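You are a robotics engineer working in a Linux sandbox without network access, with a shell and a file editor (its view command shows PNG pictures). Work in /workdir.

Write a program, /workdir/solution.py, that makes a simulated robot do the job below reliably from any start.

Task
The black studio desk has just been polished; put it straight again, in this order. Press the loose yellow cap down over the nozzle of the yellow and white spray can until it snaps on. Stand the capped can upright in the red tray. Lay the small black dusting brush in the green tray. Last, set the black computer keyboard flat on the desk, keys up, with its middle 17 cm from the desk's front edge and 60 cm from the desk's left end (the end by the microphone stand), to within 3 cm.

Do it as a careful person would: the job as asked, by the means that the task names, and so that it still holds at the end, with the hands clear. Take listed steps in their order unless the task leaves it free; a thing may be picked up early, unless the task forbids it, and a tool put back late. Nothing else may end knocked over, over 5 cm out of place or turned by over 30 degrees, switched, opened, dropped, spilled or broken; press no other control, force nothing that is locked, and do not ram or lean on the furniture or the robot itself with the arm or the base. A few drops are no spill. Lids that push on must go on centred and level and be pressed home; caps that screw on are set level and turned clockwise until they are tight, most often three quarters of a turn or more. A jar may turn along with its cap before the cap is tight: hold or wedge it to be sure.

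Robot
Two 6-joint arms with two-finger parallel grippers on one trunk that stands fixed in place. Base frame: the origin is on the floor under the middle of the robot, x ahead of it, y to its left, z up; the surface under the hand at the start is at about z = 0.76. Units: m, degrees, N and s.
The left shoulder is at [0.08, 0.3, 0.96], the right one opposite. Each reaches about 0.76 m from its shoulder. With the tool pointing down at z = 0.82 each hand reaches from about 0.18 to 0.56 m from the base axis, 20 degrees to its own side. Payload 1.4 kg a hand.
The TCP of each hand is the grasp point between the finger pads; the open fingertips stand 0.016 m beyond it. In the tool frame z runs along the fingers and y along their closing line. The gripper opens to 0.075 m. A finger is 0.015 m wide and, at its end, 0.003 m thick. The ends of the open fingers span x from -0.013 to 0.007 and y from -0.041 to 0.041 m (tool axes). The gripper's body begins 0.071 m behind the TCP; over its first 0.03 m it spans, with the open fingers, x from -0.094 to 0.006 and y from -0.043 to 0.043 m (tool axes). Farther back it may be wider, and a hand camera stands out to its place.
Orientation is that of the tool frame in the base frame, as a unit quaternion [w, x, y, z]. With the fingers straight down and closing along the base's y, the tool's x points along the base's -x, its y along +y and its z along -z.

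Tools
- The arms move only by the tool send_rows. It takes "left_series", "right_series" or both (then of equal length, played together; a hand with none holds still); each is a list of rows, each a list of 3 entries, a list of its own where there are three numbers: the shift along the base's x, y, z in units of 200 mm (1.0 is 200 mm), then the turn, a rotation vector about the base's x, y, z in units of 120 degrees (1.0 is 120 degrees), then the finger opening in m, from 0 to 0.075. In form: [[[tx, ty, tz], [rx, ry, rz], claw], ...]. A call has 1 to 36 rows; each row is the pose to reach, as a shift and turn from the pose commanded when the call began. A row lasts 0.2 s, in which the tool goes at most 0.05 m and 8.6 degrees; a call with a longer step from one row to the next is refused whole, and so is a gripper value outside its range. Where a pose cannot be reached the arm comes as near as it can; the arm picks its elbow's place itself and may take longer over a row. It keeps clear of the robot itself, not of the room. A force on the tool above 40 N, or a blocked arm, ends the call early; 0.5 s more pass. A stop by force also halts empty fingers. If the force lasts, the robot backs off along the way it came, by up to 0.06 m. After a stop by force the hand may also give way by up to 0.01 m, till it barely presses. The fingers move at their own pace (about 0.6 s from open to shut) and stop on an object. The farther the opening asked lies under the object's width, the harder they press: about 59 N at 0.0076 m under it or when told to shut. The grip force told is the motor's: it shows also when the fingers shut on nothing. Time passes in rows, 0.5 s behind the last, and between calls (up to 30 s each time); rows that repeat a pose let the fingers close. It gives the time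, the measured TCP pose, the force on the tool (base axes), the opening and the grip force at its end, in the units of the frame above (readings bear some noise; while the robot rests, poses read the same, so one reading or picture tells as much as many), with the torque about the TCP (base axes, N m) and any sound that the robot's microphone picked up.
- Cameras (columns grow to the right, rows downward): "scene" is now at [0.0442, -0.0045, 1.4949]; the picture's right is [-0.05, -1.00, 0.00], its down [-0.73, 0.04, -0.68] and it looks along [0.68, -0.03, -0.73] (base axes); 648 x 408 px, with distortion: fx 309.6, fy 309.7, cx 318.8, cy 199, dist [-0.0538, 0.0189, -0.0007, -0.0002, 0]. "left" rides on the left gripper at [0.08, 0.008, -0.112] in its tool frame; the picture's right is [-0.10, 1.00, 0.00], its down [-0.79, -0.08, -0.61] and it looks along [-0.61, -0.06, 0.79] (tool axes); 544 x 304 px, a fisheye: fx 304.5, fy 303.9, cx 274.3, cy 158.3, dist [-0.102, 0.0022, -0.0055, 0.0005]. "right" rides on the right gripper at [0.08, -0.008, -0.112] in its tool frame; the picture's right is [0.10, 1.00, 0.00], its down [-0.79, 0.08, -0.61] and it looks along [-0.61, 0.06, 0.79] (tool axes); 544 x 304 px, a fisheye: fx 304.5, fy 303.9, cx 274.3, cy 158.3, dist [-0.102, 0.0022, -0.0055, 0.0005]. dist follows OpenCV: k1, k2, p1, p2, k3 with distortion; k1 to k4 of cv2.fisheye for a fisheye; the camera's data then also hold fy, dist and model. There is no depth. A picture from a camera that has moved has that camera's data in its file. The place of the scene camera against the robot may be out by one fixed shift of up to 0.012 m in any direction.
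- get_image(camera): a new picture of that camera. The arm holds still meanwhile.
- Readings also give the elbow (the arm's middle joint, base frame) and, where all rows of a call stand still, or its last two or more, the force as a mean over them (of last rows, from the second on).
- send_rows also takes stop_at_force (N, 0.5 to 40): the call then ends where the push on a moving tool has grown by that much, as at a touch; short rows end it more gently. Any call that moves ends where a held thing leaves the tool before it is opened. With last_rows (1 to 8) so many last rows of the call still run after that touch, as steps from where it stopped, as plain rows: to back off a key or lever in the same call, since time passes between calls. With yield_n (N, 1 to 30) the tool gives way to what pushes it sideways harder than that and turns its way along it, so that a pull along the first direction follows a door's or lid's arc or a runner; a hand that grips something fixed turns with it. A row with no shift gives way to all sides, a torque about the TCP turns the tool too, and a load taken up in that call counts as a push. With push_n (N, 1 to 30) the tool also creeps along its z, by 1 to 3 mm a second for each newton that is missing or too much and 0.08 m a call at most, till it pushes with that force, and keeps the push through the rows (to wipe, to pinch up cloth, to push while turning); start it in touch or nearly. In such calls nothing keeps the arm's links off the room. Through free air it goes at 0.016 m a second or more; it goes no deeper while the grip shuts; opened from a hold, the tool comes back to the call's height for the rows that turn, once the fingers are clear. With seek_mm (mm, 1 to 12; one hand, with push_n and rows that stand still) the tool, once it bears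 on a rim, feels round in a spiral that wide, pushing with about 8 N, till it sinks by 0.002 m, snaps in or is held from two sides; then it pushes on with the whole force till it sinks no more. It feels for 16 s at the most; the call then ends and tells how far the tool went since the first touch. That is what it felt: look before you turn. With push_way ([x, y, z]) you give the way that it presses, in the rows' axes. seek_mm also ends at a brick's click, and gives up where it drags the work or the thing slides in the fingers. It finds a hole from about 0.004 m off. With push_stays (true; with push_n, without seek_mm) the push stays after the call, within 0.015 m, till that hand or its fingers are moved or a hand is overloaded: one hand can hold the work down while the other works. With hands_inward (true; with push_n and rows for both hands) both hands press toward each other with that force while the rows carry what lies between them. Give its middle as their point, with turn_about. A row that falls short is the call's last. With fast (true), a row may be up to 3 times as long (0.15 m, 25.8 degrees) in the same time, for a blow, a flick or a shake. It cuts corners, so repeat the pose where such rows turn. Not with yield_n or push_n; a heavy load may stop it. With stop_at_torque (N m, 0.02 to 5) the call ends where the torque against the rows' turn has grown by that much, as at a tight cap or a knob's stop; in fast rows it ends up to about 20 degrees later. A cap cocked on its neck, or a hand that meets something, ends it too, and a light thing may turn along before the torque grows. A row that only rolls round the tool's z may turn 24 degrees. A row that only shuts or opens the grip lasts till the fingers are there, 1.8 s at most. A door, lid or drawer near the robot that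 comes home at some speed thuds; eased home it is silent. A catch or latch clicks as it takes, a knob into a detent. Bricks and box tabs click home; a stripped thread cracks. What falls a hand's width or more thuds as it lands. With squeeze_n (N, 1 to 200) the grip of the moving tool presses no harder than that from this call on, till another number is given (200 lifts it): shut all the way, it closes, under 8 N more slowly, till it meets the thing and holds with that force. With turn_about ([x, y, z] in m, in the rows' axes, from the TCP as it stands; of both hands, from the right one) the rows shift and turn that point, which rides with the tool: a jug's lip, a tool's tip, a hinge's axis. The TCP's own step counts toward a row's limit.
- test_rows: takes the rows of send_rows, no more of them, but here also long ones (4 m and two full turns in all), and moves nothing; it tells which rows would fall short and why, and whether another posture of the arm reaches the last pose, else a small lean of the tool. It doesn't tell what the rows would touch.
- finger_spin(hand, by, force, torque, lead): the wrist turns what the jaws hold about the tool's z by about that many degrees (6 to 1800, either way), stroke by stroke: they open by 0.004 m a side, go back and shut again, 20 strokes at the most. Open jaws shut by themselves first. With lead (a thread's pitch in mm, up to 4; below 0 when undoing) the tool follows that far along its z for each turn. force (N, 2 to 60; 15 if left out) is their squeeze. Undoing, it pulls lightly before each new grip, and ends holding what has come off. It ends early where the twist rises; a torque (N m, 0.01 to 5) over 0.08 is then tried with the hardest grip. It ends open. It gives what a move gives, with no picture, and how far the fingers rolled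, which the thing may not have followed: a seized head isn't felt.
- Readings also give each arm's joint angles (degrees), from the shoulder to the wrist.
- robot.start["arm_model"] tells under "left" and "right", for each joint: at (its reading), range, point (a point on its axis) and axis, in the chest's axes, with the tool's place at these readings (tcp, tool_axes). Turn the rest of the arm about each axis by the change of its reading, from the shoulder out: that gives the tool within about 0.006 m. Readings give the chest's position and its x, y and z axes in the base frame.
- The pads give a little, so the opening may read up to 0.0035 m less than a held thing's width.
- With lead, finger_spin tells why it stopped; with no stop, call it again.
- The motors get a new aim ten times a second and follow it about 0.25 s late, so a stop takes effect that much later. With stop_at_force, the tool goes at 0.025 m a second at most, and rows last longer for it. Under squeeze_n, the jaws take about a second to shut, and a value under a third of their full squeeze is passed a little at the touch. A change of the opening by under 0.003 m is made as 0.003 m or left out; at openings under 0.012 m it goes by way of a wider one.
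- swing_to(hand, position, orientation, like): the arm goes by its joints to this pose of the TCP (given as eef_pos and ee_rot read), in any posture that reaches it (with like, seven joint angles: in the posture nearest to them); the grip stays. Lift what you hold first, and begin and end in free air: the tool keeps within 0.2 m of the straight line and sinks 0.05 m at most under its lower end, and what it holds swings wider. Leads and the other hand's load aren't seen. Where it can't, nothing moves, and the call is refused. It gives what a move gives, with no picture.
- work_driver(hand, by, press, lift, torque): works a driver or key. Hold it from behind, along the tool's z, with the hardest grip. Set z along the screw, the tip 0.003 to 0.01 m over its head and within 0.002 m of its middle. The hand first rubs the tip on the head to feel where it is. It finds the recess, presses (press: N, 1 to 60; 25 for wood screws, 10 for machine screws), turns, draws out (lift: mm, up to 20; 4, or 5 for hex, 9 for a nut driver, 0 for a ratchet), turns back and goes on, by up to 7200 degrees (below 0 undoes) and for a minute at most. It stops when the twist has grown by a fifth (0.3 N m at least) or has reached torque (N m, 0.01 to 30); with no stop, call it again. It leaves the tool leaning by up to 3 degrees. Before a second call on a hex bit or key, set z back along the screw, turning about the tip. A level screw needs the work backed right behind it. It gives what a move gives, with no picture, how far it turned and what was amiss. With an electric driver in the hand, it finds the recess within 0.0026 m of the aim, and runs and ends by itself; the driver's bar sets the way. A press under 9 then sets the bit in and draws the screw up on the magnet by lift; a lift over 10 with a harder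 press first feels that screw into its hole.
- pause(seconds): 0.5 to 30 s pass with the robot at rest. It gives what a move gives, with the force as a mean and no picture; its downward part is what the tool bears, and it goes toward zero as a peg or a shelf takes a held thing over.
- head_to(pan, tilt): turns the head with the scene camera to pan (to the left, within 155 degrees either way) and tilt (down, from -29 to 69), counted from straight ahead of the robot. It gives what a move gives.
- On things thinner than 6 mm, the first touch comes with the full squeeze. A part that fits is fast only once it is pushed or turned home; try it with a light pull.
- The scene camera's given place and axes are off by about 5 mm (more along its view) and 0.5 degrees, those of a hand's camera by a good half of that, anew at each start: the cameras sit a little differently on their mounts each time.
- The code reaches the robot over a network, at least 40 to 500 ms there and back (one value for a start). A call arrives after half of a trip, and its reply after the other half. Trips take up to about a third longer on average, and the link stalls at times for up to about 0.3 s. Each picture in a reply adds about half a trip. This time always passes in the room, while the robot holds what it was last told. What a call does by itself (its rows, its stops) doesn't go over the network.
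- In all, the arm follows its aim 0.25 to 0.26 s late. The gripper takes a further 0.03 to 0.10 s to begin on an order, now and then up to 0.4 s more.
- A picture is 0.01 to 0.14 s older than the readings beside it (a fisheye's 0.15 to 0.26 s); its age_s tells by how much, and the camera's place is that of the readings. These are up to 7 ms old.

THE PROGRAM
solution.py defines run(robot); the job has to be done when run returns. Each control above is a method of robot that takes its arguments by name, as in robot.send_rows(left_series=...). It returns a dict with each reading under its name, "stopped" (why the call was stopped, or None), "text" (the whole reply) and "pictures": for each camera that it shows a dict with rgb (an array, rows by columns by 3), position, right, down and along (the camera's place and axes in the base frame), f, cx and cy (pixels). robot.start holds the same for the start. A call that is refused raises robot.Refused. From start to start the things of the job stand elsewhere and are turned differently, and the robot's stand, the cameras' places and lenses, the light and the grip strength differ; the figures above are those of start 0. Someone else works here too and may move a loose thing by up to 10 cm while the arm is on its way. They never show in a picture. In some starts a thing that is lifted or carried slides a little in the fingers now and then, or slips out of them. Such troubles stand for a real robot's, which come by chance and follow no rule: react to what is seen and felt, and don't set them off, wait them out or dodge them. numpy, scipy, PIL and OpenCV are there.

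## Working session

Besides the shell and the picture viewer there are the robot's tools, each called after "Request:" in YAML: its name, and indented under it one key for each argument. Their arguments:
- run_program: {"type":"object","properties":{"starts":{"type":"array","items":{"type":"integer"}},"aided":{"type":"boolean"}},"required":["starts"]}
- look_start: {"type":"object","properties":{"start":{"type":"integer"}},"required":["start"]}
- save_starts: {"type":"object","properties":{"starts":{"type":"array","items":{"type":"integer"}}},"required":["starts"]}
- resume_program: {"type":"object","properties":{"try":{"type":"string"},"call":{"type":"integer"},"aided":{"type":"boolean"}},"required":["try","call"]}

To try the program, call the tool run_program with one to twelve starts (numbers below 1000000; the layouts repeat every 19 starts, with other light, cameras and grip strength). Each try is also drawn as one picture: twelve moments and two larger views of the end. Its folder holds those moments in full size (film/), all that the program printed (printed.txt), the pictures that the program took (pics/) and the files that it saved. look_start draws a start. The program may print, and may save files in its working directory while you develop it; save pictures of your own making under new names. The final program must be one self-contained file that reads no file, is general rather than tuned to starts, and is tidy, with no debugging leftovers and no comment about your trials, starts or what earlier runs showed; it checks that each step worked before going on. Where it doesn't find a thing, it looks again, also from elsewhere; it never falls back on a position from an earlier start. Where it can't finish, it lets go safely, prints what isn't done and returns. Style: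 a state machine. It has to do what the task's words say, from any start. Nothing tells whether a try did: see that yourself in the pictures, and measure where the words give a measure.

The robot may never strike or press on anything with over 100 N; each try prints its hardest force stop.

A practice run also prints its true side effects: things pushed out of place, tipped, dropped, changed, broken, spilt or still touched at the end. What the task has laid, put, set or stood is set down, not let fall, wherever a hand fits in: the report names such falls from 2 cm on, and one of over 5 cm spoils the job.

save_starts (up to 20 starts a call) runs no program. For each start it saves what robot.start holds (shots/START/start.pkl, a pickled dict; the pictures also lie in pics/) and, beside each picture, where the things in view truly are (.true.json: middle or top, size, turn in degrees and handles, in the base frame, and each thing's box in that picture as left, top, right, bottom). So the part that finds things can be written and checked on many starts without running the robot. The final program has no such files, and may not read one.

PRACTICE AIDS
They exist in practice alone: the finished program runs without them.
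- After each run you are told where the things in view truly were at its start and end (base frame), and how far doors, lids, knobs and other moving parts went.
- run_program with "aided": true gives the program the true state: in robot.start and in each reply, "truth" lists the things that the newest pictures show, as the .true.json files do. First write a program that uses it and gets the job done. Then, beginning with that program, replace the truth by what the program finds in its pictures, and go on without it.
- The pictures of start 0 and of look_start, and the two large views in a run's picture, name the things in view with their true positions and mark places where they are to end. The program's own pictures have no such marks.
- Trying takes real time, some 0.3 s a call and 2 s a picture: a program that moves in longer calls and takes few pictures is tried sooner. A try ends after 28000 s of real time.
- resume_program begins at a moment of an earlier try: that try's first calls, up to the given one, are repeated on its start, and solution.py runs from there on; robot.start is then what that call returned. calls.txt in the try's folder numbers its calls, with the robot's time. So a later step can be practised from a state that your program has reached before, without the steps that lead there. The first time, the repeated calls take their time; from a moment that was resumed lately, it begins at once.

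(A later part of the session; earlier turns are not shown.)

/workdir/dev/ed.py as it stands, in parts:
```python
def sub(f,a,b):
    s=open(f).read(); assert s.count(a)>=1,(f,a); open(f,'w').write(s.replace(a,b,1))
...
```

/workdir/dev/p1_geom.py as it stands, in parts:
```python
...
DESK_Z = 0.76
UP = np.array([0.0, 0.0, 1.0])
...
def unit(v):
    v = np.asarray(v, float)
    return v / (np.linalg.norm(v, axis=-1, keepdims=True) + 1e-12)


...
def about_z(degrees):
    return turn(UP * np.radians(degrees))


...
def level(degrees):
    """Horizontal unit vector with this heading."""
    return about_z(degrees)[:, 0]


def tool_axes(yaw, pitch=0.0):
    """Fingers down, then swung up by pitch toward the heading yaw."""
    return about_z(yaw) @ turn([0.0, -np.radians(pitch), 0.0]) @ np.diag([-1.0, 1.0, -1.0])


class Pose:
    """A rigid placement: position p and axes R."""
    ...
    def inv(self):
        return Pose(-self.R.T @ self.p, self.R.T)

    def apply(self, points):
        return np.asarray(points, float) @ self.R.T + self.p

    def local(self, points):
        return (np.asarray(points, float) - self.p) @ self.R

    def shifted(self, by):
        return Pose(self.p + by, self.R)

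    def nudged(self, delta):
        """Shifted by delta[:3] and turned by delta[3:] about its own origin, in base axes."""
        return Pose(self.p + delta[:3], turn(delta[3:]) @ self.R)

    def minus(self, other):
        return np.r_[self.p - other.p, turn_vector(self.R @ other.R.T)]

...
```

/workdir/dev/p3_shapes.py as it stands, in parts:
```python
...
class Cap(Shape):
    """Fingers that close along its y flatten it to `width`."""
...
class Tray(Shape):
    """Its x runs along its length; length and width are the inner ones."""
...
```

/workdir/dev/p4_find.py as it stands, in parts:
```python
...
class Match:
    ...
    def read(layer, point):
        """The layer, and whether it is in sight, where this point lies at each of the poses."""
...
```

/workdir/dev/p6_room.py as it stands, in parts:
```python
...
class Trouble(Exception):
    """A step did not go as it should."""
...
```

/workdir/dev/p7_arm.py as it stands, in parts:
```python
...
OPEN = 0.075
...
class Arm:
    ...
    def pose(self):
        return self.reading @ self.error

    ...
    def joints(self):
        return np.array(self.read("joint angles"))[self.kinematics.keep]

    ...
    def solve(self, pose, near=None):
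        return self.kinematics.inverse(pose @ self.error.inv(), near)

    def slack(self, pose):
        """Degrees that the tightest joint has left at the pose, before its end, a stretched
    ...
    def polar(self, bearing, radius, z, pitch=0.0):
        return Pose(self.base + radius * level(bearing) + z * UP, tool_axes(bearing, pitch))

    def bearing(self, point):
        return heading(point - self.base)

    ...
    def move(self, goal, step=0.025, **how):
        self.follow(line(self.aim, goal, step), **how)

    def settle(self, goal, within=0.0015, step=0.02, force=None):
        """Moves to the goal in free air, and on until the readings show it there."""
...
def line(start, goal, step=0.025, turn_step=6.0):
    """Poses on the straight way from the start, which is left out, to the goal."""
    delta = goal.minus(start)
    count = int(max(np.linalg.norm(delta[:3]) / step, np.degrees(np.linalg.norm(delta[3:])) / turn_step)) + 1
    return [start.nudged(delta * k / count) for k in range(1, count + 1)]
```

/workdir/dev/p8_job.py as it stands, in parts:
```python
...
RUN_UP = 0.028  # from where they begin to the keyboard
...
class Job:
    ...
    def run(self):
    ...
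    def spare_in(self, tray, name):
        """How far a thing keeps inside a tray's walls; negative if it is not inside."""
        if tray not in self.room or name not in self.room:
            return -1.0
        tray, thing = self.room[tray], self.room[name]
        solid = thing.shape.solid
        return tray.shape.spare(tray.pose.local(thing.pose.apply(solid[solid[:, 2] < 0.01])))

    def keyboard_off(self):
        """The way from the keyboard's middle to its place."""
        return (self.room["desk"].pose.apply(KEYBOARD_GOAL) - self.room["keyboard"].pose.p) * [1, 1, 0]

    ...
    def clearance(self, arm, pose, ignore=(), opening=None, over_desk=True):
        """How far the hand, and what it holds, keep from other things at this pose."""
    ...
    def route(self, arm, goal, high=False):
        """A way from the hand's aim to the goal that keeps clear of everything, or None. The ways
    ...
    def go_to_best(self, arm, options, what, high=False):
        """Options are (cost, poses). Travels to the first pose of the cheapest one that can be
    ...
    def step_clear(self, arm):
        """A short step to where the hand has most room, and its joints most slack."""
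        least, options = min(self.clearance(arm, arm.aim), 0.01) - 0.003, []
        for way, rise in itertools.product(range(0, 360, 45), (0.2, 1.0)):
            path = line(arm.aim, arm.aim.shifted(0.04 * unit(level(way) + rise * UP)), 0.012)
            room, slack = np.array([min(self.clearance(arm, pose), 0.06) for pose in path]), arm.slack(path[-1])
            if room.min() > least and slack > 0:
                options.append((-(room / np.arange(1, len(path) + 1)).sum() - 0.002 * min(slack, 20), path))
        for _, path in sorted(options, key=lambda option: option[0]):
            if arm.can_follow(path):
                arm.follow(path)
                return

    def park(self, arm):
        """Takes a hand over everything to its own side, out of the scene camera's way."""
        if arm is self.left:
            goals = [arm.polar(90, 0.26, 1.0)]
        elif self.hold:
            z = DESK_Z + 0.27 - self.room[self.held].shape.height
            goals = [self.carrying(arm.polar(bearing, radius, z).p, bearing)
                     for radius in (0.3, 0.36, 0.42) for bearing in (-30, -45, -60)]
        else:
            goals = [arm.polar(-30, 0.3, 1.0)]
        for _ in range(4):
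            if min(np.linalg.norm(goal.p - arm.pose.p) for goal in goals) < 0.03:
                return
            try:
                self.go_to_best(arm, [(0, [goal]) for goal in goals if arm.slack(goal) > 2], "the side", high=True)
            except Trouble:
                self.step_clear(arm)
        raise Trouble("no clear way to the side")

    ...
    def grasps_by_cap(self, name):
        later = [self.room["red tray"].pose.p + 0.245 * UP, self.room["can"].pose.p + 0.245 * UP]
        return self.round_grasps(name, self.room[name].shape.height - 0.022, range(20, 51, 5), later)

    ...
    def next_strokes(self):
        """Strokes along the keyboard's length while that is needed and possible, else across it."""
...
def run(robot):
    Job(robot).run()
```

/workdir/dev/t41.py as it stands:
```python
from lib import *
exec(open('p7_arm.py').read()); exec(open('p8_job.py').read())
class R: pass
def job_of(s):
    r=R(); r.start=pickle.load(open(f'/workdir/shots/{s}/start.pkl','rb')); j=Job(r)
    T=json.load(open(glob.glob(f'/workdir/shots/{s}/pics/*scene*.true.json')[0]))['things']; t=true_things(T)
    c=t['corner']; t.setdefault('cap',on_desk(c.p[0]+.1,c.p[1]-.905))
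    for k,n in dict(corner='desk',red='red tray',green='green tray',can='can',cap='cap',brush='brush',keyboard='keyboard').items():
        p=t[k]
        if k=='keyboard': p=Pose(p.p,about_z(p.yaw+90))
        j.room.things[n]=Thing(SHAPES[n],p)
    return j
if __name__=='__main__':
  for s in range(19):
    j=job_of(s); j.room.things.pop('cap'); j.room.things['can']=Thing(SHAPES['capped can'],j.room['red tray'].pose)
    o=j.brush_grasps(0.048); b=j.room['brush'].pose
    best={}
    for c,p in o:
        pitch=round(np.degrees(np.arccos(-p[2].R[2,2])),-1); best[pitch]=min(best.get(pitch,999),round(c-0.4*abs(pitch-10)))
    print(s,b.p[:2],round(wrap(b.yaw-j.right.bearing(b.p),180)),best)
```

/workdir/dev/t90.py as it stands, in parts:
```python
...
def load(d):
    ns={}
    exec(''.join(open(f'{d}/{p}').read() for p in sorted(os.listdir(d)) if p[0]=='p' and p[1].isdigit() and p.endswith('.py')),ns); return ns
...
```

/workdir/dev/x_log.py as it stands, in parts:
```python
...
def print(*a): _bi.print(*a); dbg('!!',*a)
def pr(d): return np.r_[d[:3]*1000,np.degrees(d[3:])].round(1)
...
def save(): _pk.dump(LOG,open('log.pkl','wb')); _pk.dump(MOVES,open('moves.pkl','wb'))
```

```bash
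cd /workdir/dev && cat > plan_sim.py <<'E'
"""planning-only simulation: no physics, no vision"""
import sys,copy,io,time
from t41 import *
def quat(R):
    x,y,z,w=Rotation.from_matrix(R).as_quat(); return [w,x,y,z]
def setup(s,rng,moved=None):
    j=job_of(s); j.link.readings=dict(j.link.readings); rd=j.link.readings; room=j.room
    j.minclear=[]; j.trace=[]
    world=room.things
    if moved:
        for _ in range(200):
            t=world[moved]; d=rng.uniform(0.03,0.1)*level(rng.uniform(0,360)); p=Pose(t.pose.p+d,about_z(t.pose.yaw+rng.uniform(-25,25)))
            pts=p.apply(t.shape.skin)
            if room.clearance(pts,(moved,))>0.012 and room['desk'].pose.local(pts)[:,0].min()>0.01: t.pose=p; break
    for arm in (j.right,j.left):
        def place(pose,arm=arm):
            r=pose@arm.error.inv(); q=arm.solve(pose,arm.joints)
            if q is None: raise Trouble('cannot reach')
            rd[arm.side+'_eef_pos']=r.p; rd[arm.side+'_ee_rot']=quat(r.R); a=np.zeros(7); a[arm.kinematics.keep]=q; rd[arm.side+'_joint angles']=a
        def follow(poses,force=None,free=True,arm=arm,place=place):
            for p in poses:
                if arm.solve(p,arm.joints) is None: raise Trouble(f'the {arm.side} arm cannot reach')
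            arm.aim=poses[-1]
            if force is not None: arm.force=np.array(force,float)
            try: place(poses[-1].nudged(rng.normal(size=6)*[.0004,.0004,.0004,.001,.001,.001]))
            except Trouble: place(poses[-1])
            if arm is j.right and j.hold: room[j.held].pose=arm.pose@j.hold.pose
            if arm is j.right and arm.force[2]<-11 and j.held=='cap': j.link.heard_snap=True
        def grip(opening,rows=5,arm=arm,**k):
            arm.claw=opening
            if opening>0 or arm is j.left: rd[arm.side+'_grip_width']=opening
        arm.follow=follow; arm.grip=grip; arm.can_follow=lambda p:True; arm.bear_on=lambda *a,**k:0
    co=j.close_on
    def close_on(name,width): rd['right_grip_width']=width; co(name,width)
    j.close_on=close_on
    err=Pose().nudged(np.r_[rng.normal(size=3)*.003+[.004,0,.008],np.radians(rng.normal(size=3)*2+[0,2.5,0])])
    def look():
        arm=j.right
        if not arm.usual_error:
            arm.aim=arm.aim@err; arm.error=arm.usual_error=err
        if j.hold: room[j.held].pose=arm.pose@j.hold.pose
        return []
    j.look=look; j.see=lambda *a:look()
    j.find_desk=j.tie_corner_view=lambda:None; j.head.view=lambda d:None; room.refine=lambda *a,**k:None
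    def forget():
        room.earlier.update(room.things)
        for n,t in room.things.items():
            if n!=j.held and n in('can','cap','brush'): t.pose=Pose([*t.pose.p[:2],DESK_Z+(Tray.floor if n=='can' and j.spare_in('red tray','can')>-0.008 else 0)],about_z(t.pose.yaw))
    room.forget=forget; j.find_things=lambda v:True
    def reach_keyboard():
        *_,stroke=j.go_to_best(j.left,j.next_strokes(),'the keyboard'); j.left.settle(stroke.start.shifted(0.045*UP),0.004); return stroke
    def push(stroke,slant):
        k=room['keyboard']; k.pose=k.pose.shifted(stroke.way*stroke.length*0.95); j.left.move(stroke.start.shifted((RUN_UP+stroke.length-0.018)*stroke.way)); j.left.move(j.left.aim.shifted(0.05*UP))
    j.reach_keyboard=reach_keyboard; j.push=push; j.feel_desk=lambda t:0.0
    for n in 'fetch_can take_cap bring_cap take_can stand_can take_brush lay_brush shift_keyboard put_down'.split():
        def g(f=getattr(j,n),n=n): j.trace.append(n); return f()
        setattr(j,n,g)
    return j
def trial(s,seed,moved=None,kb=False):
    rng=np.random.default_rng(seed); j=setup(s,rng,moved)
    if not kb and moved!='keyboard': j.room['keyboard'].pose=j.room['keyboard'].pose.shifted(j.keyboard_off())
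    start={n:tuple((j.room['desk'].pose.local(t.pose.p)[:2]*1000).round().astype(int).tolist()) for n,t in j.room.things.items() if n in('can','cap','brush',moved)}
    out=io.StringIO()
    with contextlib.redirect_stdout(out): j.run()
    return j,out.getvalue().splitlines(),start
if __name__=='__main__':
    moved=None if sys.argv[1]=='-' else sys.argv[1]; a,b=int(sys.argv[2]),int(sys.argv[3]); bad=0
    layouts=[int(x) for x in sys.argv[4:]] or range(19)
    for seed in range(a,b):
        for s in layouts:
            t=time.time(); j,out,start=trial(s,seed*100+s,moved)
            bad+=bool(j.undone)
            if len(out)>1 or j.undone: print(s,seed,'FAIL' if j.undone else 'ok',start,dict(collections.Counter(out[:-1])),j.trace[:6],'%.0fs'%(time.time()-t),flush=True)
    print('bad',bad,'of',(b-a)*len(layouts))
E
export OMP_NUM_THREADS=1; time timeout 550 python plan_sim.py - 0 1
```

```text
4 0 FAIL {'can': (224, -920), 'cap': (100, -905), 'brush': (45, -1064)} {'survey: no clear way to the side': 21, 'give_up: no clear way to the side': 1} ['take_cap', 'fetch_can', 'put_down'] 39s
17 0 ok {'can': (179, -854), 'cap': (100, -905), 'brush': (137, -1026)} {'lay_brush: no clear way to the green tray': 1} ['take_cap', 'fetch_can', 'put_down', 'take_cap', 'bring_cap', 'stand_can'] 10s
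bad 1 of 19
real	2m53.507s
user	2m53.033s
sys	0m0.125s
```

```bash
cd /workdir/dev && cat ed.py && diff p8_job.py bak48/p8_job.py && echo same; cat > t115.py <<'E'
from plan_sim import *
j,out,start=trial(4,4); arm=j.right
print(arm.aim.p,arm.slack(arm.aim),j.clearance(arm,arm.aim),j.room['can'].pose.p,np.hypot(*(j.room['can'].pose.p-arm.base)[:2]),arm.joints)
for way, rise in itertools.product(range(0, 360, 45), (0.2, 1.0,4)):
    path = line(arm.aim, arm.aim.shifted(0.04 * unit(level(way) + rise * UP)), 0.012)
    print(way,rise,[round(j.clearance(arm,p)*1000,1) for p in path],round(arm.slack(path[-1]),1))
E
OMP_NUM_THREADS=1 python t115.py
```

```text
def sub(f,a,b):
    s=open(f).read(); assert s.count(a)>=1,(f,a); open(f,'w').write(s.replace(a,b,1))
def rep(f,a,b,new):
    s=open(f).read(); i=s.index(a); j=s.index(b,i); open(f,'w').write(s[:i]+new+s[j:])
same
[ 0.3667 -0.2566  1.1876] 2.2546997241590674 0.21783665437402355 [ 0.3894 -0.2339  0.758 ] 0.33593040325397056 [ 6.1421 -0.1425 55.42   85.686  85.431  -3.9115]
0 0.2 [212.6, 202.8, 193.0, 183.2] -1.0
0 1.0 [215.4, 208.3, 201.2, 194.2] -1.0
0 4 [220.0, 217.6, 215.2, 212.7] -1.0
45 0.2 [215.5, 208.6, 201.6, 194.7] -1.0
45 1.0 [217.4, 212.4, 207.4, 202.4] -1.0
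45 4 [220.7, 219.0, 217.3, 215.6] -1.0
90 0.2 [219.9, 222.1, 222.4, 222.4] -1.0
90 1.0 [222.4, 222.4, 222.4, 222.4] -1.0
90 4 [222.4, 222.4, 222.4, 222.4] -1.0
135 0.2 [220.1, 222.7, 224.7, 226.7] -1.0
135 1.0 [225.1, 232.4, 237.4, 242.4] -1.0
135 4 [224.1, 225.9, 227.6, 229.3] -1.0
180 0.2 [220.0, 222.6, 225.6, 228.9] -1.0
180 1.0 [225.0, 232.4, 240.0, 247.7] -1.0
180 4 [224.9, 227.3, 229.7, 232.1] -1.0
225 0.2 [219.9, 222.0, 224.5, 227.2] -1.0
225 1.0 [224.9, 232.1, 237.4, 242.4] -1.0
225 4 [224.1, 225.9, 227.6, 229.3] -1.0
270 0.2 [219.8, 221.8, 222.4, 222.4] -1.0
270 1.0 [222.4, 222.4, 222.4, 222.4] -1.0
270 4 [222.4, 222.4, 222.4, 222.4] -1.0
315 0.2 [215.5, 208.6, 201.6, 194.7] -1.0
315 1.0 [217.4, 212.4, 207.4, 202.4] -1.0
315 4 [220.7, 219.0, 217.3, 215.6] -1.0
```

```bash
cd /workdir/dev && cat > t115.py <<'E'
from plan_sim import *
rng=np.random.default_rng(4); j=setup(4,rng); arm=j.right
sc=j.step_clear
class Stop(Exception): pass
n=[0]
def s(a):
    print('stuck',a.side,a.aim.p,round(a.slack(a.aim),1),j.clearance(a,a.aim),a.joints.round(),j.held, j.trace[-1])
    g=a.polar(-30,0.3,1.0); print(' goal slack',a.slack(g),j.clearance(a,g),a.solve(g), j.route(a,g,True) is not None)
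    n[0]+=1
    if n[0]>2: raise Stop
    sc(a)
j.step_clear=s
try: j.run()
except Stop: pass
print(pr(arm.error.minus(Pose())) if 'pr' in globals() else np.r_[arm.error.minus(Pose())[:3]*1000,np.degrees(arm.error.minus(Pose())[3:])])
E
OMP_NUM_THREADS=1 python t115.py
```

```text
stuck right [ 0.3522 -0.2414  0.9459] 23.5 0.01357435567284369 [ 10. -21. 133.  29.  88.  -1.] None put_down
 goal slack 1.5996988194541757 0.11952103117842826 [-30.576   17.7253  76.6576  86.4003  88.6902  -0.5787] True
stuck right [ 0.324  -0.2414  0.9741] 17.5 0.03262573400953958 [ 12. -29. 130.  39.  89.   1.] None put_down
 goal slack 1.5996988194541757 0.11952103117842826 [-30.576   17.7253  76.6576  86.4003  88.6902  -0.5787] True
stuck right [ 0.304  -0.2614  1.0024] 15.8 0.0648905932724797 [  7. -33. 126.  48.  86.  -3.] None put_down
 goal slack 1.5996988194541757 0.11952103117842826 [-30.576   17.7253  76.6576  86.4003  88.6902  -0.5787] True
[ 2.  -0.5 13.   1.3 -0.8 -0. ]
```

```bash
cd /workdir/dev && cat > t116.py <<'E'
import glob,re,numpy as np
np.set_printoptions(precision=1,suppress=True,linewidth=200)
E={}
for f in sorted(glob.glob('/workdir/runs/0[34]*_start*/log.txt')):
    e=[[float(x) for x in m.split()] for m in re.findall(r' L \d+ err \[([^\]]*)\]',open(f).read())]
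    if len(e)>8: E[f.split('start')[1].split('/')[0]]=np.array(e)
M=np.array([np.median(e,0) for e in E.values()]); print(len(M)); print('mean',M.mean(0)); print('sd',M.std(0)); print('min',M.min(0)); print('max',M.max(0))
print('within',np.mean([e.std(0) for e in E.values()],0))
np.save('errs.npy',M)
E
python t116.py
```

```text
67
mean [-0.6 -1.  -0.4 -0.3  0.2  0.1]
sd [3.7 3.  4.5 1.1 2.  2.3]
min [-10.9 -10.7 -13.1  -2.5  -4.7  -5.1]
max [6.7 4.5 8.9 1.9 4.3 5.2]
within [1.8 2.2 1.5 0.5 0.6 0.4]
```

```bash
cd /workdir/dev && cat > t117.py <<'E'
from plan_sim import *
j=job_of(4); arm=j.right; M=np.load('errs.npy')
for nm,g in (('park',arm.polar(-30,0.3,1.0)),('park8',arm.polar(-30,0.3,1.0,8)),('look',arm.polar(28,0.28,1.02,12))):
    S=[]
    for e in M:
        arm.error=Pose().nudged(np.r_[e[:3]/1000,np.radians(e[3:])]); S.append(arm.slack(g))
    print(nm,np.sort(S).round(1)[[0,1,2,3,4,5,10,30,60]])
print(j.left.slack(j.left.polar(90,0.26,1.0)))
for s in range(19):
    j=job_of(s); print(round(j.left.slack(j.left.polar(90,0.26,1.0)),1),round(j.right.slack(j.right.polar(-30,0.3,1.0)),1),end=' | ')
E
OMP_NUM_THREADS=1 python t117.py; grep -l "no clear way to the side" /workdir/runs/0[34]*/printed.txt
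```

```text
park [3.4 3.7 3.7 4.  4.  4.1 4.6 5.9 8.1]
park8 [12.1 12.3 12.5 12.8 12.8 12.8 13.4 14.7 17. ]
look [12.4 12.6 12.7 12.9 12.9 13.1 13.5 14.8 16.8]
7.606691574507295
7.6 5.8 | 7.6 5.7 | 7.6 5.7 | 7.6 5.8 | 7.6 5.7 | 7.6 5.7 | 7.6 5.7 | 7.6 5.8 | 7.6 5.7 | 7.6 5.7 | 7.6 5.7 | 7.6 5.7 | 7.6 5.7 | 7.6 5.7 | 7.6 5.7 | 7.6 5.7 | 7.6 5.7 | 7.6 5.7 | 7.6 5.7 | /workdir/runs/042_start0/printed.txt
/workdir/runs/043_start0/printed.txt
/workdir/runs/043_start14/printed.txt
/workdir/runs/043_start22/printed.txt
/workdir/runs/043_start31/printed.txt
/workdir/runs/048_start100/printed.txt
```

```bash
cd /workdir/dev && cat > e_tmp.py <<'E'
from ed import *
sub('p8_job.py',"itertools.product(range(0, 360, 45), (0.2, 1.0)):","itertools.product(range(0, 360, 45), (0.2, 1.0, 6.0)):")
sub('p8_job.py',"goals = [arm.polar(-30, 0.3, 1.0)]","goals = [arm.polar(-30, 0.3, 1.0, pitch) for pitch in (0, 10)]")
sub('plan_sim.py',"err=Pose().nudged(np.r_[rng.normal(size=3)*.003+[.004,0,.008],np.radians(rng.normal(size=3)*2+[0,2.5,0])])",
"e=rng.choice(np.load('errs.npy'))+rng.normal(size=6)*[2,2,2,.6,.7,.5]; err=Pose().nudged(np.r_[e[:3]/1000,np.radians(e[3:])])")
E
python e_tmp.py; export OMP_NUM_THREADS=1; (timeout 3000 python plan_sim.py - 0 6 > ps_a.txt 2>&1 &) ; (timeout 3000 python plan_sim.py brush 0 6 > ps_b.txt 2>&1 &) ; sleep 570; cat ps_a.txt ps_b.txt
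```

```text
17 0 ok {'can': (179, -854), 'cap': (100, -905), 'brush': (137, -1026)} {'lay_brush: no clear way to the green tray': 1} ['take_cap', 'fetch_can', 'put_down', 'take_cap', 'bring_cap', 'stand_can'] 7s
17 2 ok {'can': (179, -854), 'cap': (100, -905), 'brush': (137, -1026)} {'lay_brush: no clear way to the green tray': 1} ['take_cap', 'fetch_can', 'put_down', 'take_cap', 'bring_cap', 'stand_can'] 9s
17 3 ok {'can': (179, -854), 'cap': (100, -905), 'brush': (137, -1026)} {'lay_brush: no clear way to the green tray': 1} ['take_cap', 'fetch_can', 'put_down', 'take_cap', 'bring_cap', 'stand_can'] 10s
```

```bash
cd /workdir/dev; sleep 420; cat ps_a.txt ps_b.txt
```

```text
17 0 ok {'can': (179, -854), 'cap': (100, -905), 'brush': (137, -1026)} {'lay_brush: no clear way to the green tray': 1} ['take_cap', 'fetch_can', 'put_down', 'take_cap', 'bring_cap', 'stand_can'] 7s
17 2 ok {'can': (179, -854), 'cap': (100, -905), 'brush': (137, -1026)} {'lay_brush: no clear way to the green tray': 1} ['take_cap', 'fetch_can', 'put_down', 'take_cap', 'bring_cap', 'stand_can'] 9s
17 3 ok {'can': (179, -854), 'cap': (100, -905), 'brush': (137, -1026)} {'lay_brush: no clear way to the green tray': 1} ['take_cap', 'fetch_can', 'put_down', 'take_cap', 'bring_cap', 'stand_can'] 10s
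17 4 ok {'can': (179, -854), 'cap': (100, -905), 'brush': (137, -1026)} {'lay_brush: no clear way to the green tray': 1} ['take_cap', 'fetch_can', 'put_down', 'take_cap', 'bring_cap', 'stand_can'] 11s
bad 0 of 114
bad 0 of 114
```

```bash
cd /workdir/dev; export OMP_NUM_THREADS=1; (timeout 3000 python plan_sim.py can 0 5 > ps_a.txt 2>&1; timeout 3000 python plan_sim.py keyboard 0 2 >> ps_a.txt 2>&1 ) & (timeout 3000 python plan_sim.py - 10 40 5 > ps_b.txt 2>&1; timeout 3000 python plan_sim.py cap 0 5 >> ps_b.txt 2>&1 ) & wait; cut -c1-330 ps_a.txt; echo; cut -c1-330 ps_b.txt
```

```text
Still running in the background as job /tmp/bash_jobs.1000/70c824e7635f (pid 15917).
```

```bash
cat /tmp/bash_jobs.1000/70c824e7635f/stdout | cut -c1-260
```

```text
17 0 ok {'can': (226, -778), 'cap': (100, -905), 'brush': (137, -1026)} {'lay_brush: no clear way to the green tray': 1} ['take_cap', 'fetch_can', 'put_down', 'take_cap', 'bring_cap', 'stand_can'] 7s
1 1 ok {'can': (161, -873), 'cap': (100, -905), 'brush': (36, -1094)} {'put_down: no clear way to a free spot': 1} ['take_cap', 'fetch_can', 'put_down', 'put_down', 'take_cap', 'bring_cap'] 7s
17 1 ok {'can': (229, -777), 'cap': (100, -905), 'brush': (137, -1026)} {'fetch_can: the right arm cannot reach': 1, 'lay_brush: no clear way to the green tray': 1} ['take_cap', 'fetch_can', 'put_down', 'take_cap', 'bring_cap', 'stand_can'] 9s
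17 2 ok {'can': (138, -790), 'cap': (100, -905), 'brush': (137, -1026)} {'lay_brush: no clear way to the green tray': 1} ['take_cap', 'fetch_can', 'put_down', 'take_cap', 'bring_cap', 'stand_can'] 11s
13 3 ok {'can': (170, -889), 'cap': (100, -905), 'brush': (34, -998)} {'put_down: no clear way to a free spot': 1} ['take_cap', 'fetch_can', 'put_down', 'put_down', 'take_cap', 'bring_cap'] 10s
17 3 ok {'can': (204, -762), 'cap': (100, -905), 'brush': (137, -1026)} {'fetch_can: the right arm cannot reach': 1} ['take_cap', 'fetch_can', 'put_down', 'take_cap', 'bring_cap', 'stand_can'] 8s
17 4 ok {'can': (91, -813), 'cap': (100, -905), 'brush': (137, -1026)} {'lay_brush: no clear way to the green tray': 1} ['take_cap', 'fetch_can', 'put_down', 'take_cap', 'bring_cap', 'stand_can'] 7s
bad 0 of 95
3 0 ok {'can': (194, -909), 'cap': (100, -905), 'brush': (44, -1182), 'keyboard': (136, -395)} {'shift_keyboard: no clear way to the keyboard': 4} ['take_cap', 'fetch_can', 'put_down', 'take_cap', 'bring_cap', 'stand_can'] 45s
7 0 FAIL {'can': (201, -878), 'cap': (100, -905), 'brush': (73, -974), 'keyboard': (243, -491)} {'shift_keyboard: no clear way to the keyboard': 11} ['take_cap', 'fetch_can', 'put_down', 'take_cap', 'bring_cap', 'stand_can'] 88s
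10 0 ok {'can': (133, -1006), 'cap': (100, -905), 'brush': (52, -1138), 'keyboard': (125, -574)} {'shift_keyboard: the left arm cannot reach': 1} ['take_cap', 'fetch_can', 'put_down', 'take_cap', 'bring_cap', 'stand_can'] 8s
11 0 ok {'can': (192, -880), 'cap': (100, -905), 'brush': (79, -1024), 'keyboard': (133, -508)} {'shift_keyboard: the left arm cannot reach': 1} ['take_cap', 'fetch_can', 'put_down', 'take_cap', 'bring_cap', 'stand_can'] 7s
13 0 FAIL {'can': (214, -852), 'cap': (100, -905), 'brush': (34, -998), 'keyboard': (152, -596)} {'shift_keyboard: the left arm cannot reach': 1, 'shift_keyboard: no clear way to the keyboard': 10} ['take_cap', 'fetch_can', 'put_down', 'take_cap', 'bring_cap',
14 0 ok {'can': (193, -904), 'cap': (100, -905), 'brush': (39, -1152), 'keyboard': (142, -562)} {'shift_keyboard: the left arm cannot reach': 1} ['take_cap', 'fetch_can', 'put_down', 'take_cap', 'bring_cap', 'stand_can'] 8s
15 0 ok {'can': (244, -921), 'cap': (100, -905), 'brush': (47, -1084), 'keyboard': (147, -574)} {'shift_keyboard: the left arm cannot reach': 1} ['take_cap', 'fetch_can', 'put_down', 'take_cap', 'bring_cap', 'stand_can'] 7s
17 0 ok {'can': (179, -854), 'cap': (100, -905), 'brush': (137, -1026), 'keyboard': (168, -425)} {'lay_brush: no clear way to the green tray': 1} ['take_cap', 'fetch_can', 'put_down', 'take_cap', 'bring_cap', 'stand_can'] 15s
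18 0 ok {'can': (253, -865), 'cap': (100, -905), 'brush': (98, -1066), 'keyboard': (101, -609)} {'shift_keyboard: the left arm cannot reach': 1} ['take_cap', 'fetch_can', 'put_down', 'take_cap', 'bring_cap', 'stand_can'] 6s
3 1 FAIL {'can': (194, -909), 'cap': (100, -905), 'brush': (44, -1182), 'keyboard': (189, -501)} {'shift_keyboard: the left arm cannot reach': 1, 'shift_keyboard: no clear way to the keyboard': 10} ['take_cap', 'fetch_can', 'put_down', 'take_cap', 'bring_cap',
4 1 FAIL {'can': (224, -920), 'cap': (100, -905), 'brush': (45, -1064), 'keyboard': (223, -456)} {'shift_keyboard: no clear way to the keyboard': 11} ['take_cap', 'fetch_can', 'put_down', 'take_cap', 'bring_cap', 'stand_can'] 115s
5 1 FAIL {'can': (239, -922), 'cap': (100, -905), 'brush': (84, -998), 'keyboard': (231, -445)} {'shift_keyboard: no clear way to the keyboard': 12} ['take_cap', 'fetch_can', 'put_down', 'take_cap', 'bring_cap', 'stand_can'] 76s
6 1 FAIL {'can': (253, -904), 'cap': (100, -905), 'brush': (66, -1008), 'keyboard': (165, -453)} {'shift_keyboard: no clear way to the keyboard': 10} ['take_cap', 'fetch_can', 'put_down', 'take_cap', 'bring_cap', 'stand_can'] 75s
7 1 ok {'can': (201, -878), 'cap': (100, -905), 'brush': (73, -974), 'keyboard': (109, -436)} {'shift_keyboard: the left arm cannot reach': 1} ['take_cap', 'fetch_can', 'put_down', 'take_cap', 'bring_cap', 'stand_can'] 10s
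8 1 ok {'can': (217, -921), 'cap': (100, -905), 'brush': (59, -1112), 'keyboard': (194, -556)} {'shift_keyboard: the left arm cannot reach': 2} ['take_cap', 'fetch_can', 'put_down', 'take_cap', 'bring_cap', 'stand_can'] 30s
10 1 ok {'can': (133, -1006), 'cap': (100, -905), 'brush': (52, -1138), 'keyboard': (114, -625)} {'shift_keyboard: the left arm cannot reach': 1} ['take_cap', 'fetch_can', 'put_down', 'take_cap', 'bring_cap', 'stand_can'] 10s
11 1 ok {'can': (192, -880), 'cap': (100, -905), 'brush': (79, -1024), 'keyboard': (112, -472)} {'shift_keyboard: the left arm cannot reach': 1} ['take_cap', 'fetch_can', 'put_down', 'take_cap', 'bring_cap', 'stand_can'] 7s
13 1 ok {'can': (214, -852), 'cap': (100, -905), 'brush': (34, -998), 'keyboard': (116, -573)} {'shift_keyboard: the left arm cannot reach': 1} ['take_cap', 'fetch_can', 'put_down', 'take_cap', 'bring_cap', 'stand_can'] 9s
14 1 ok {'can': (193, -904), 'cap': (100, -905), 'brush': (39, -1152), 'keyboard': (119, -460)} {'shift_keyboard: the left arm cannot reach': 1} ['take_cap', 'fetch_can', 'put_down', 'take_cap', 'bring_cap', 'stand_can'] 11s
16 1 FAIL {'can': (206, -902), 'cap': (100, -905), 'brush': (118, -1046), 'keyboard': (192, -467)} {'shift_keyboard: no clear way to the keyboard': 11} ['take_cap', 'fetch_can', 'put_down', 'take_cap', 'bring_cap', 'stand_can'] 163s
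17 1 ok {'can': (179, -854), 'cap': (100, -905), 'brush': (137, -1026), 'keyboard': (171, -424)} {'lay_brush: no clear way to the green tray': 1} ['take_cap', 'fetch_can', 'put_down', 'take_cap', 'bring_cap', 'stand_can'] 15s
bad 7 of 38

bad 0 of 30
12 0 ok {'can': (203, -882), 'cap': (145, -921), 'brush': (82, -1004)} {'put_down: no clear way to a free spot': 1} ['take_cap', 'fetch_can', 'put_down', 'put_down', 'take_cap', 'bring_cap'] 9s
7 1 FAIL {'can': (201, -878), 'cap': (111, -819), 'brush': (73, -974)} {'take_cap: no clear way to the cap': 7} ['take_cap', 'fetch_can', 'put_down', 'take_cap', 'take_cap', 'take_cap'] 7s
14 1 FAIL {'can': (193, -904), 'cap': (151, -842), 'brush': (39, -1152)} {'take_cap: no clear way to the cap': 7} ['take_cap', 'fetch_can', 'put_down', 'take_cap', 'take_cap', 'take_cap'] 9s
17 1 ok {'can': (179, -854), 'cap': (45, -910), 'brush': (137, -1026)} {'lay_brush: no clear way to the green tray': 1} ['take_cap', 'fetch_can', 'put_down', 'take_cap', 'bring_cap', 'stand_can'] 9s
5 2 FAIL {'can': (239, -922), 'cap': (113, -812), 'brush': (84, -998)} {'take_cap: no clear way to the cap': 7} ['take_cap', 'fetch_can', 'put_down', 'take_cap', 'take_cap', 'take_cap'] 8s
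15 2 ok {'can': (244, -921), 'cap': (190, -878), 'brush': (47, -1084)} {'put_down: no clear way to a free spot': 1} ['take_cap', 'fetch_can', 'put_down', 'put_down', 'take_cap', 'bring_cap'] 9s
17 2 ok {'can': (179, -854), 'cap': (59, -841), 'brush': (137, -1026)} {'lay_brush: no clear way to the green tray': 1} ['take_cap', 'fetch_can', 'put_down', 'take_cap', 'bring_cap', 'stand_can'] 9s
1 3 FAIL {'can': (181, -942), 'cap': (118, -850), 'brush': (36, -1094)} {'take_cap: no clear way to the cap': 7} ['take_cap', 'fetch_can', 'put_down', 'take_cap', 'take_cap', 'take_cap'] 7s
2 3 FAIL {'can': (115, -984), 'cap': (125, -841), 'brush': (49, -1172)} {'take_cap: no clear way to the cap': 8} ['take_cap', 'take_cap', 'take_cap', 'take_cap', 'take_cap', 'take_cap'] 6s
4 3 ok {'can': (224, -920), 'cap': (156, -946), 'brush': (45, -1064)} {'put_down: no clear way to a free spot': 1} ['take_cap', 'fetch_can', 'put_down', 'put_down', 'take_cap', 'bring_cap'] 9s
7 3 FAIL {'can': (201, -878), 'cap': (110, -812), 'brush': (73, -974)} {'take_cap: no clear way to the cap': 7} ['take_cap', 'fetch_can', 'put_down', 'take_cap', 'take_cap', 'take_cap'] 7s
17 3 FAIL {'can': (179, -854), 'cap': (125, -813), 'brush': (137, -1026)} {'take_cap: no clear way to the cap': 7} ['take_cap', 'fetch_can', 'put_down', 'take_cap', 'take_cap', 'take_cap'] 6s
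5 4 FAIL {'can': (239, -922), 'cap': (126, -817), 'brush': (84, -998)} {'take_cap: no clear way to the cap': 7} ['take_cap', 'fetch_can', 'put_down', 'take_cap', 'take_cap', 'take_cap'] 7s
bad 8 of 95
```

```bash
cd /workdir/dev && cat > t118.py <<'E'
from plan_sim import *
for s,seed in ((2,3),(7,1),(14,1),(1,3),(5,2)):
    j,out,start=trial(s,seed*100+s,'cap'); arm=j.right; cap=j.room['cap'].pose.p; can=j.room['can'].pose.p
    print(s,cap,can,'r',np.hypot(*(cap-arm.base)[:2]).round(3),len(j.grasps_by_cap('cap')))
    pt=cap+(Cap.height-0.022)*UP
    for pitch in range(20,61,5):
        later=[j.room["red tray"].pose.p + 0.245 * UP, can + 0.245 * UP]
        sl=min([arm.slack(Pose(p + 0.02 * level(arm.bearing(p)), tool_axes(arm.bearing(p), pitch))) for p in later])
        g=Pose(pt,tool_axes(arm.bearing(pt),pitch))
        print('  ',pitch,round(sl,1),round(arm.slack(g),1),round(j.clearance(arm,g,('cap',),OPEN),3),end=';')
    print()
E
OMP_NUM_THREADS=1 python t118.py
```

```text
2 [ 0.4248 -0.0352  0.76  ] [ 0.415 -0.179  0.76 ] r 0.451 0
   20 -1.0 40.1 -0.012;   25 13.3 43.7 -0.013;   30 21.3 47.1 -0.013;   35 27.1 50.3 -0.013;   40 32.0 49.5 -0.012;   45 36.4 44.1 -0.013;   50 40.3 39.2 -0.014;   55 43.9 34.8 -0.014;   60 40.2 31.0 -0.013;
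7 [ 0.4613 -0.0131  0.76  ] [ 0.4702 -0.2345  0.76  ] r 0.493 0
   20 -1.0 33.2 -0.008;   25 -1.0 37.4 -0.008;   30 -1.0 41.2 -0.007;   35 16.0 44.7 -0.005;   40 23.4 47.8 -0.006;   45 29.0 50.7 -0.006;   50 33.6 49.5 -0.005;   55 37.7 45.0 -0.004;   60 41.4 41.2 -0.005;
14 [0.4507 0.0136 0.76  ] [ 0.4201 -0.1841  0.76  ] r 0.501 0
   20 -1.0 31.5 -0.013;   25 11.5 35.9 -0.014;   30 20.3 39.8 -0.013;   35 26.4 43.3 -0.013;   40 31.4 46.5 -0.013;   45 35.8 49.4 -0.013;   50 39.7 52.0 -0.014;   55 43.3 47.4 -0.014;   60 39.5 43.5 -0.013;
1 [ 0.4178 -0.0443  0.76  ] [ 0.4199 -0.1944  0.76  ] r 0.44 0
   20 -1.0 42.5 -0.01;   25 15.1 45.9 -0.009;   30 22.5 49.1 -0.01;   35 28.0 51.7 -0.009;   40 32.8 46.0 -0.007;   45 37.0 40.9 -0.008;   50 40.8 36.2 -0.009;   55 44.3 32.0 -0.009;   60 39.4 28.4 -0.008;
5 [0.3629 0.0432 0.76  ] [ 0.4104 -0.0849  0.76  ] r 0.458 0
   20 21.4 42.8 -0.0;   25 29.3 46.3 -0.001;   30 33.9 49.6 -0.002;   35 38.0 50.8 -0.002;   40 41.8 45.2 -0.002;   45 45.4 40.1 -0.001;   50 48.8 35.5 0.0;   55 46.8 31.7 0.0;   60 40.9 28.4 -0.0;
```

```bash
cd /workdir/dev && cat build.sh && ./build.sh p8_job.py x_log.py x_dbg.py && (cd /tmp && python -c "exec(open('/workdir/solution.py').read())") && echo loads; awk 'length>120{print FILENAME": "FNR}' p?_*.py; mkdir -p bak49 && cp p?_*.py bak49/
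```

```text
#!/bin/bash
cd /workdir/dev; cat p1_geom.py p2_vision.py p3_shapes.py p4_find.py p5_body.py p6_room.py p7_arm.py "$@" > ../solution.py; python -m py_compile ../solution.py
loads
```

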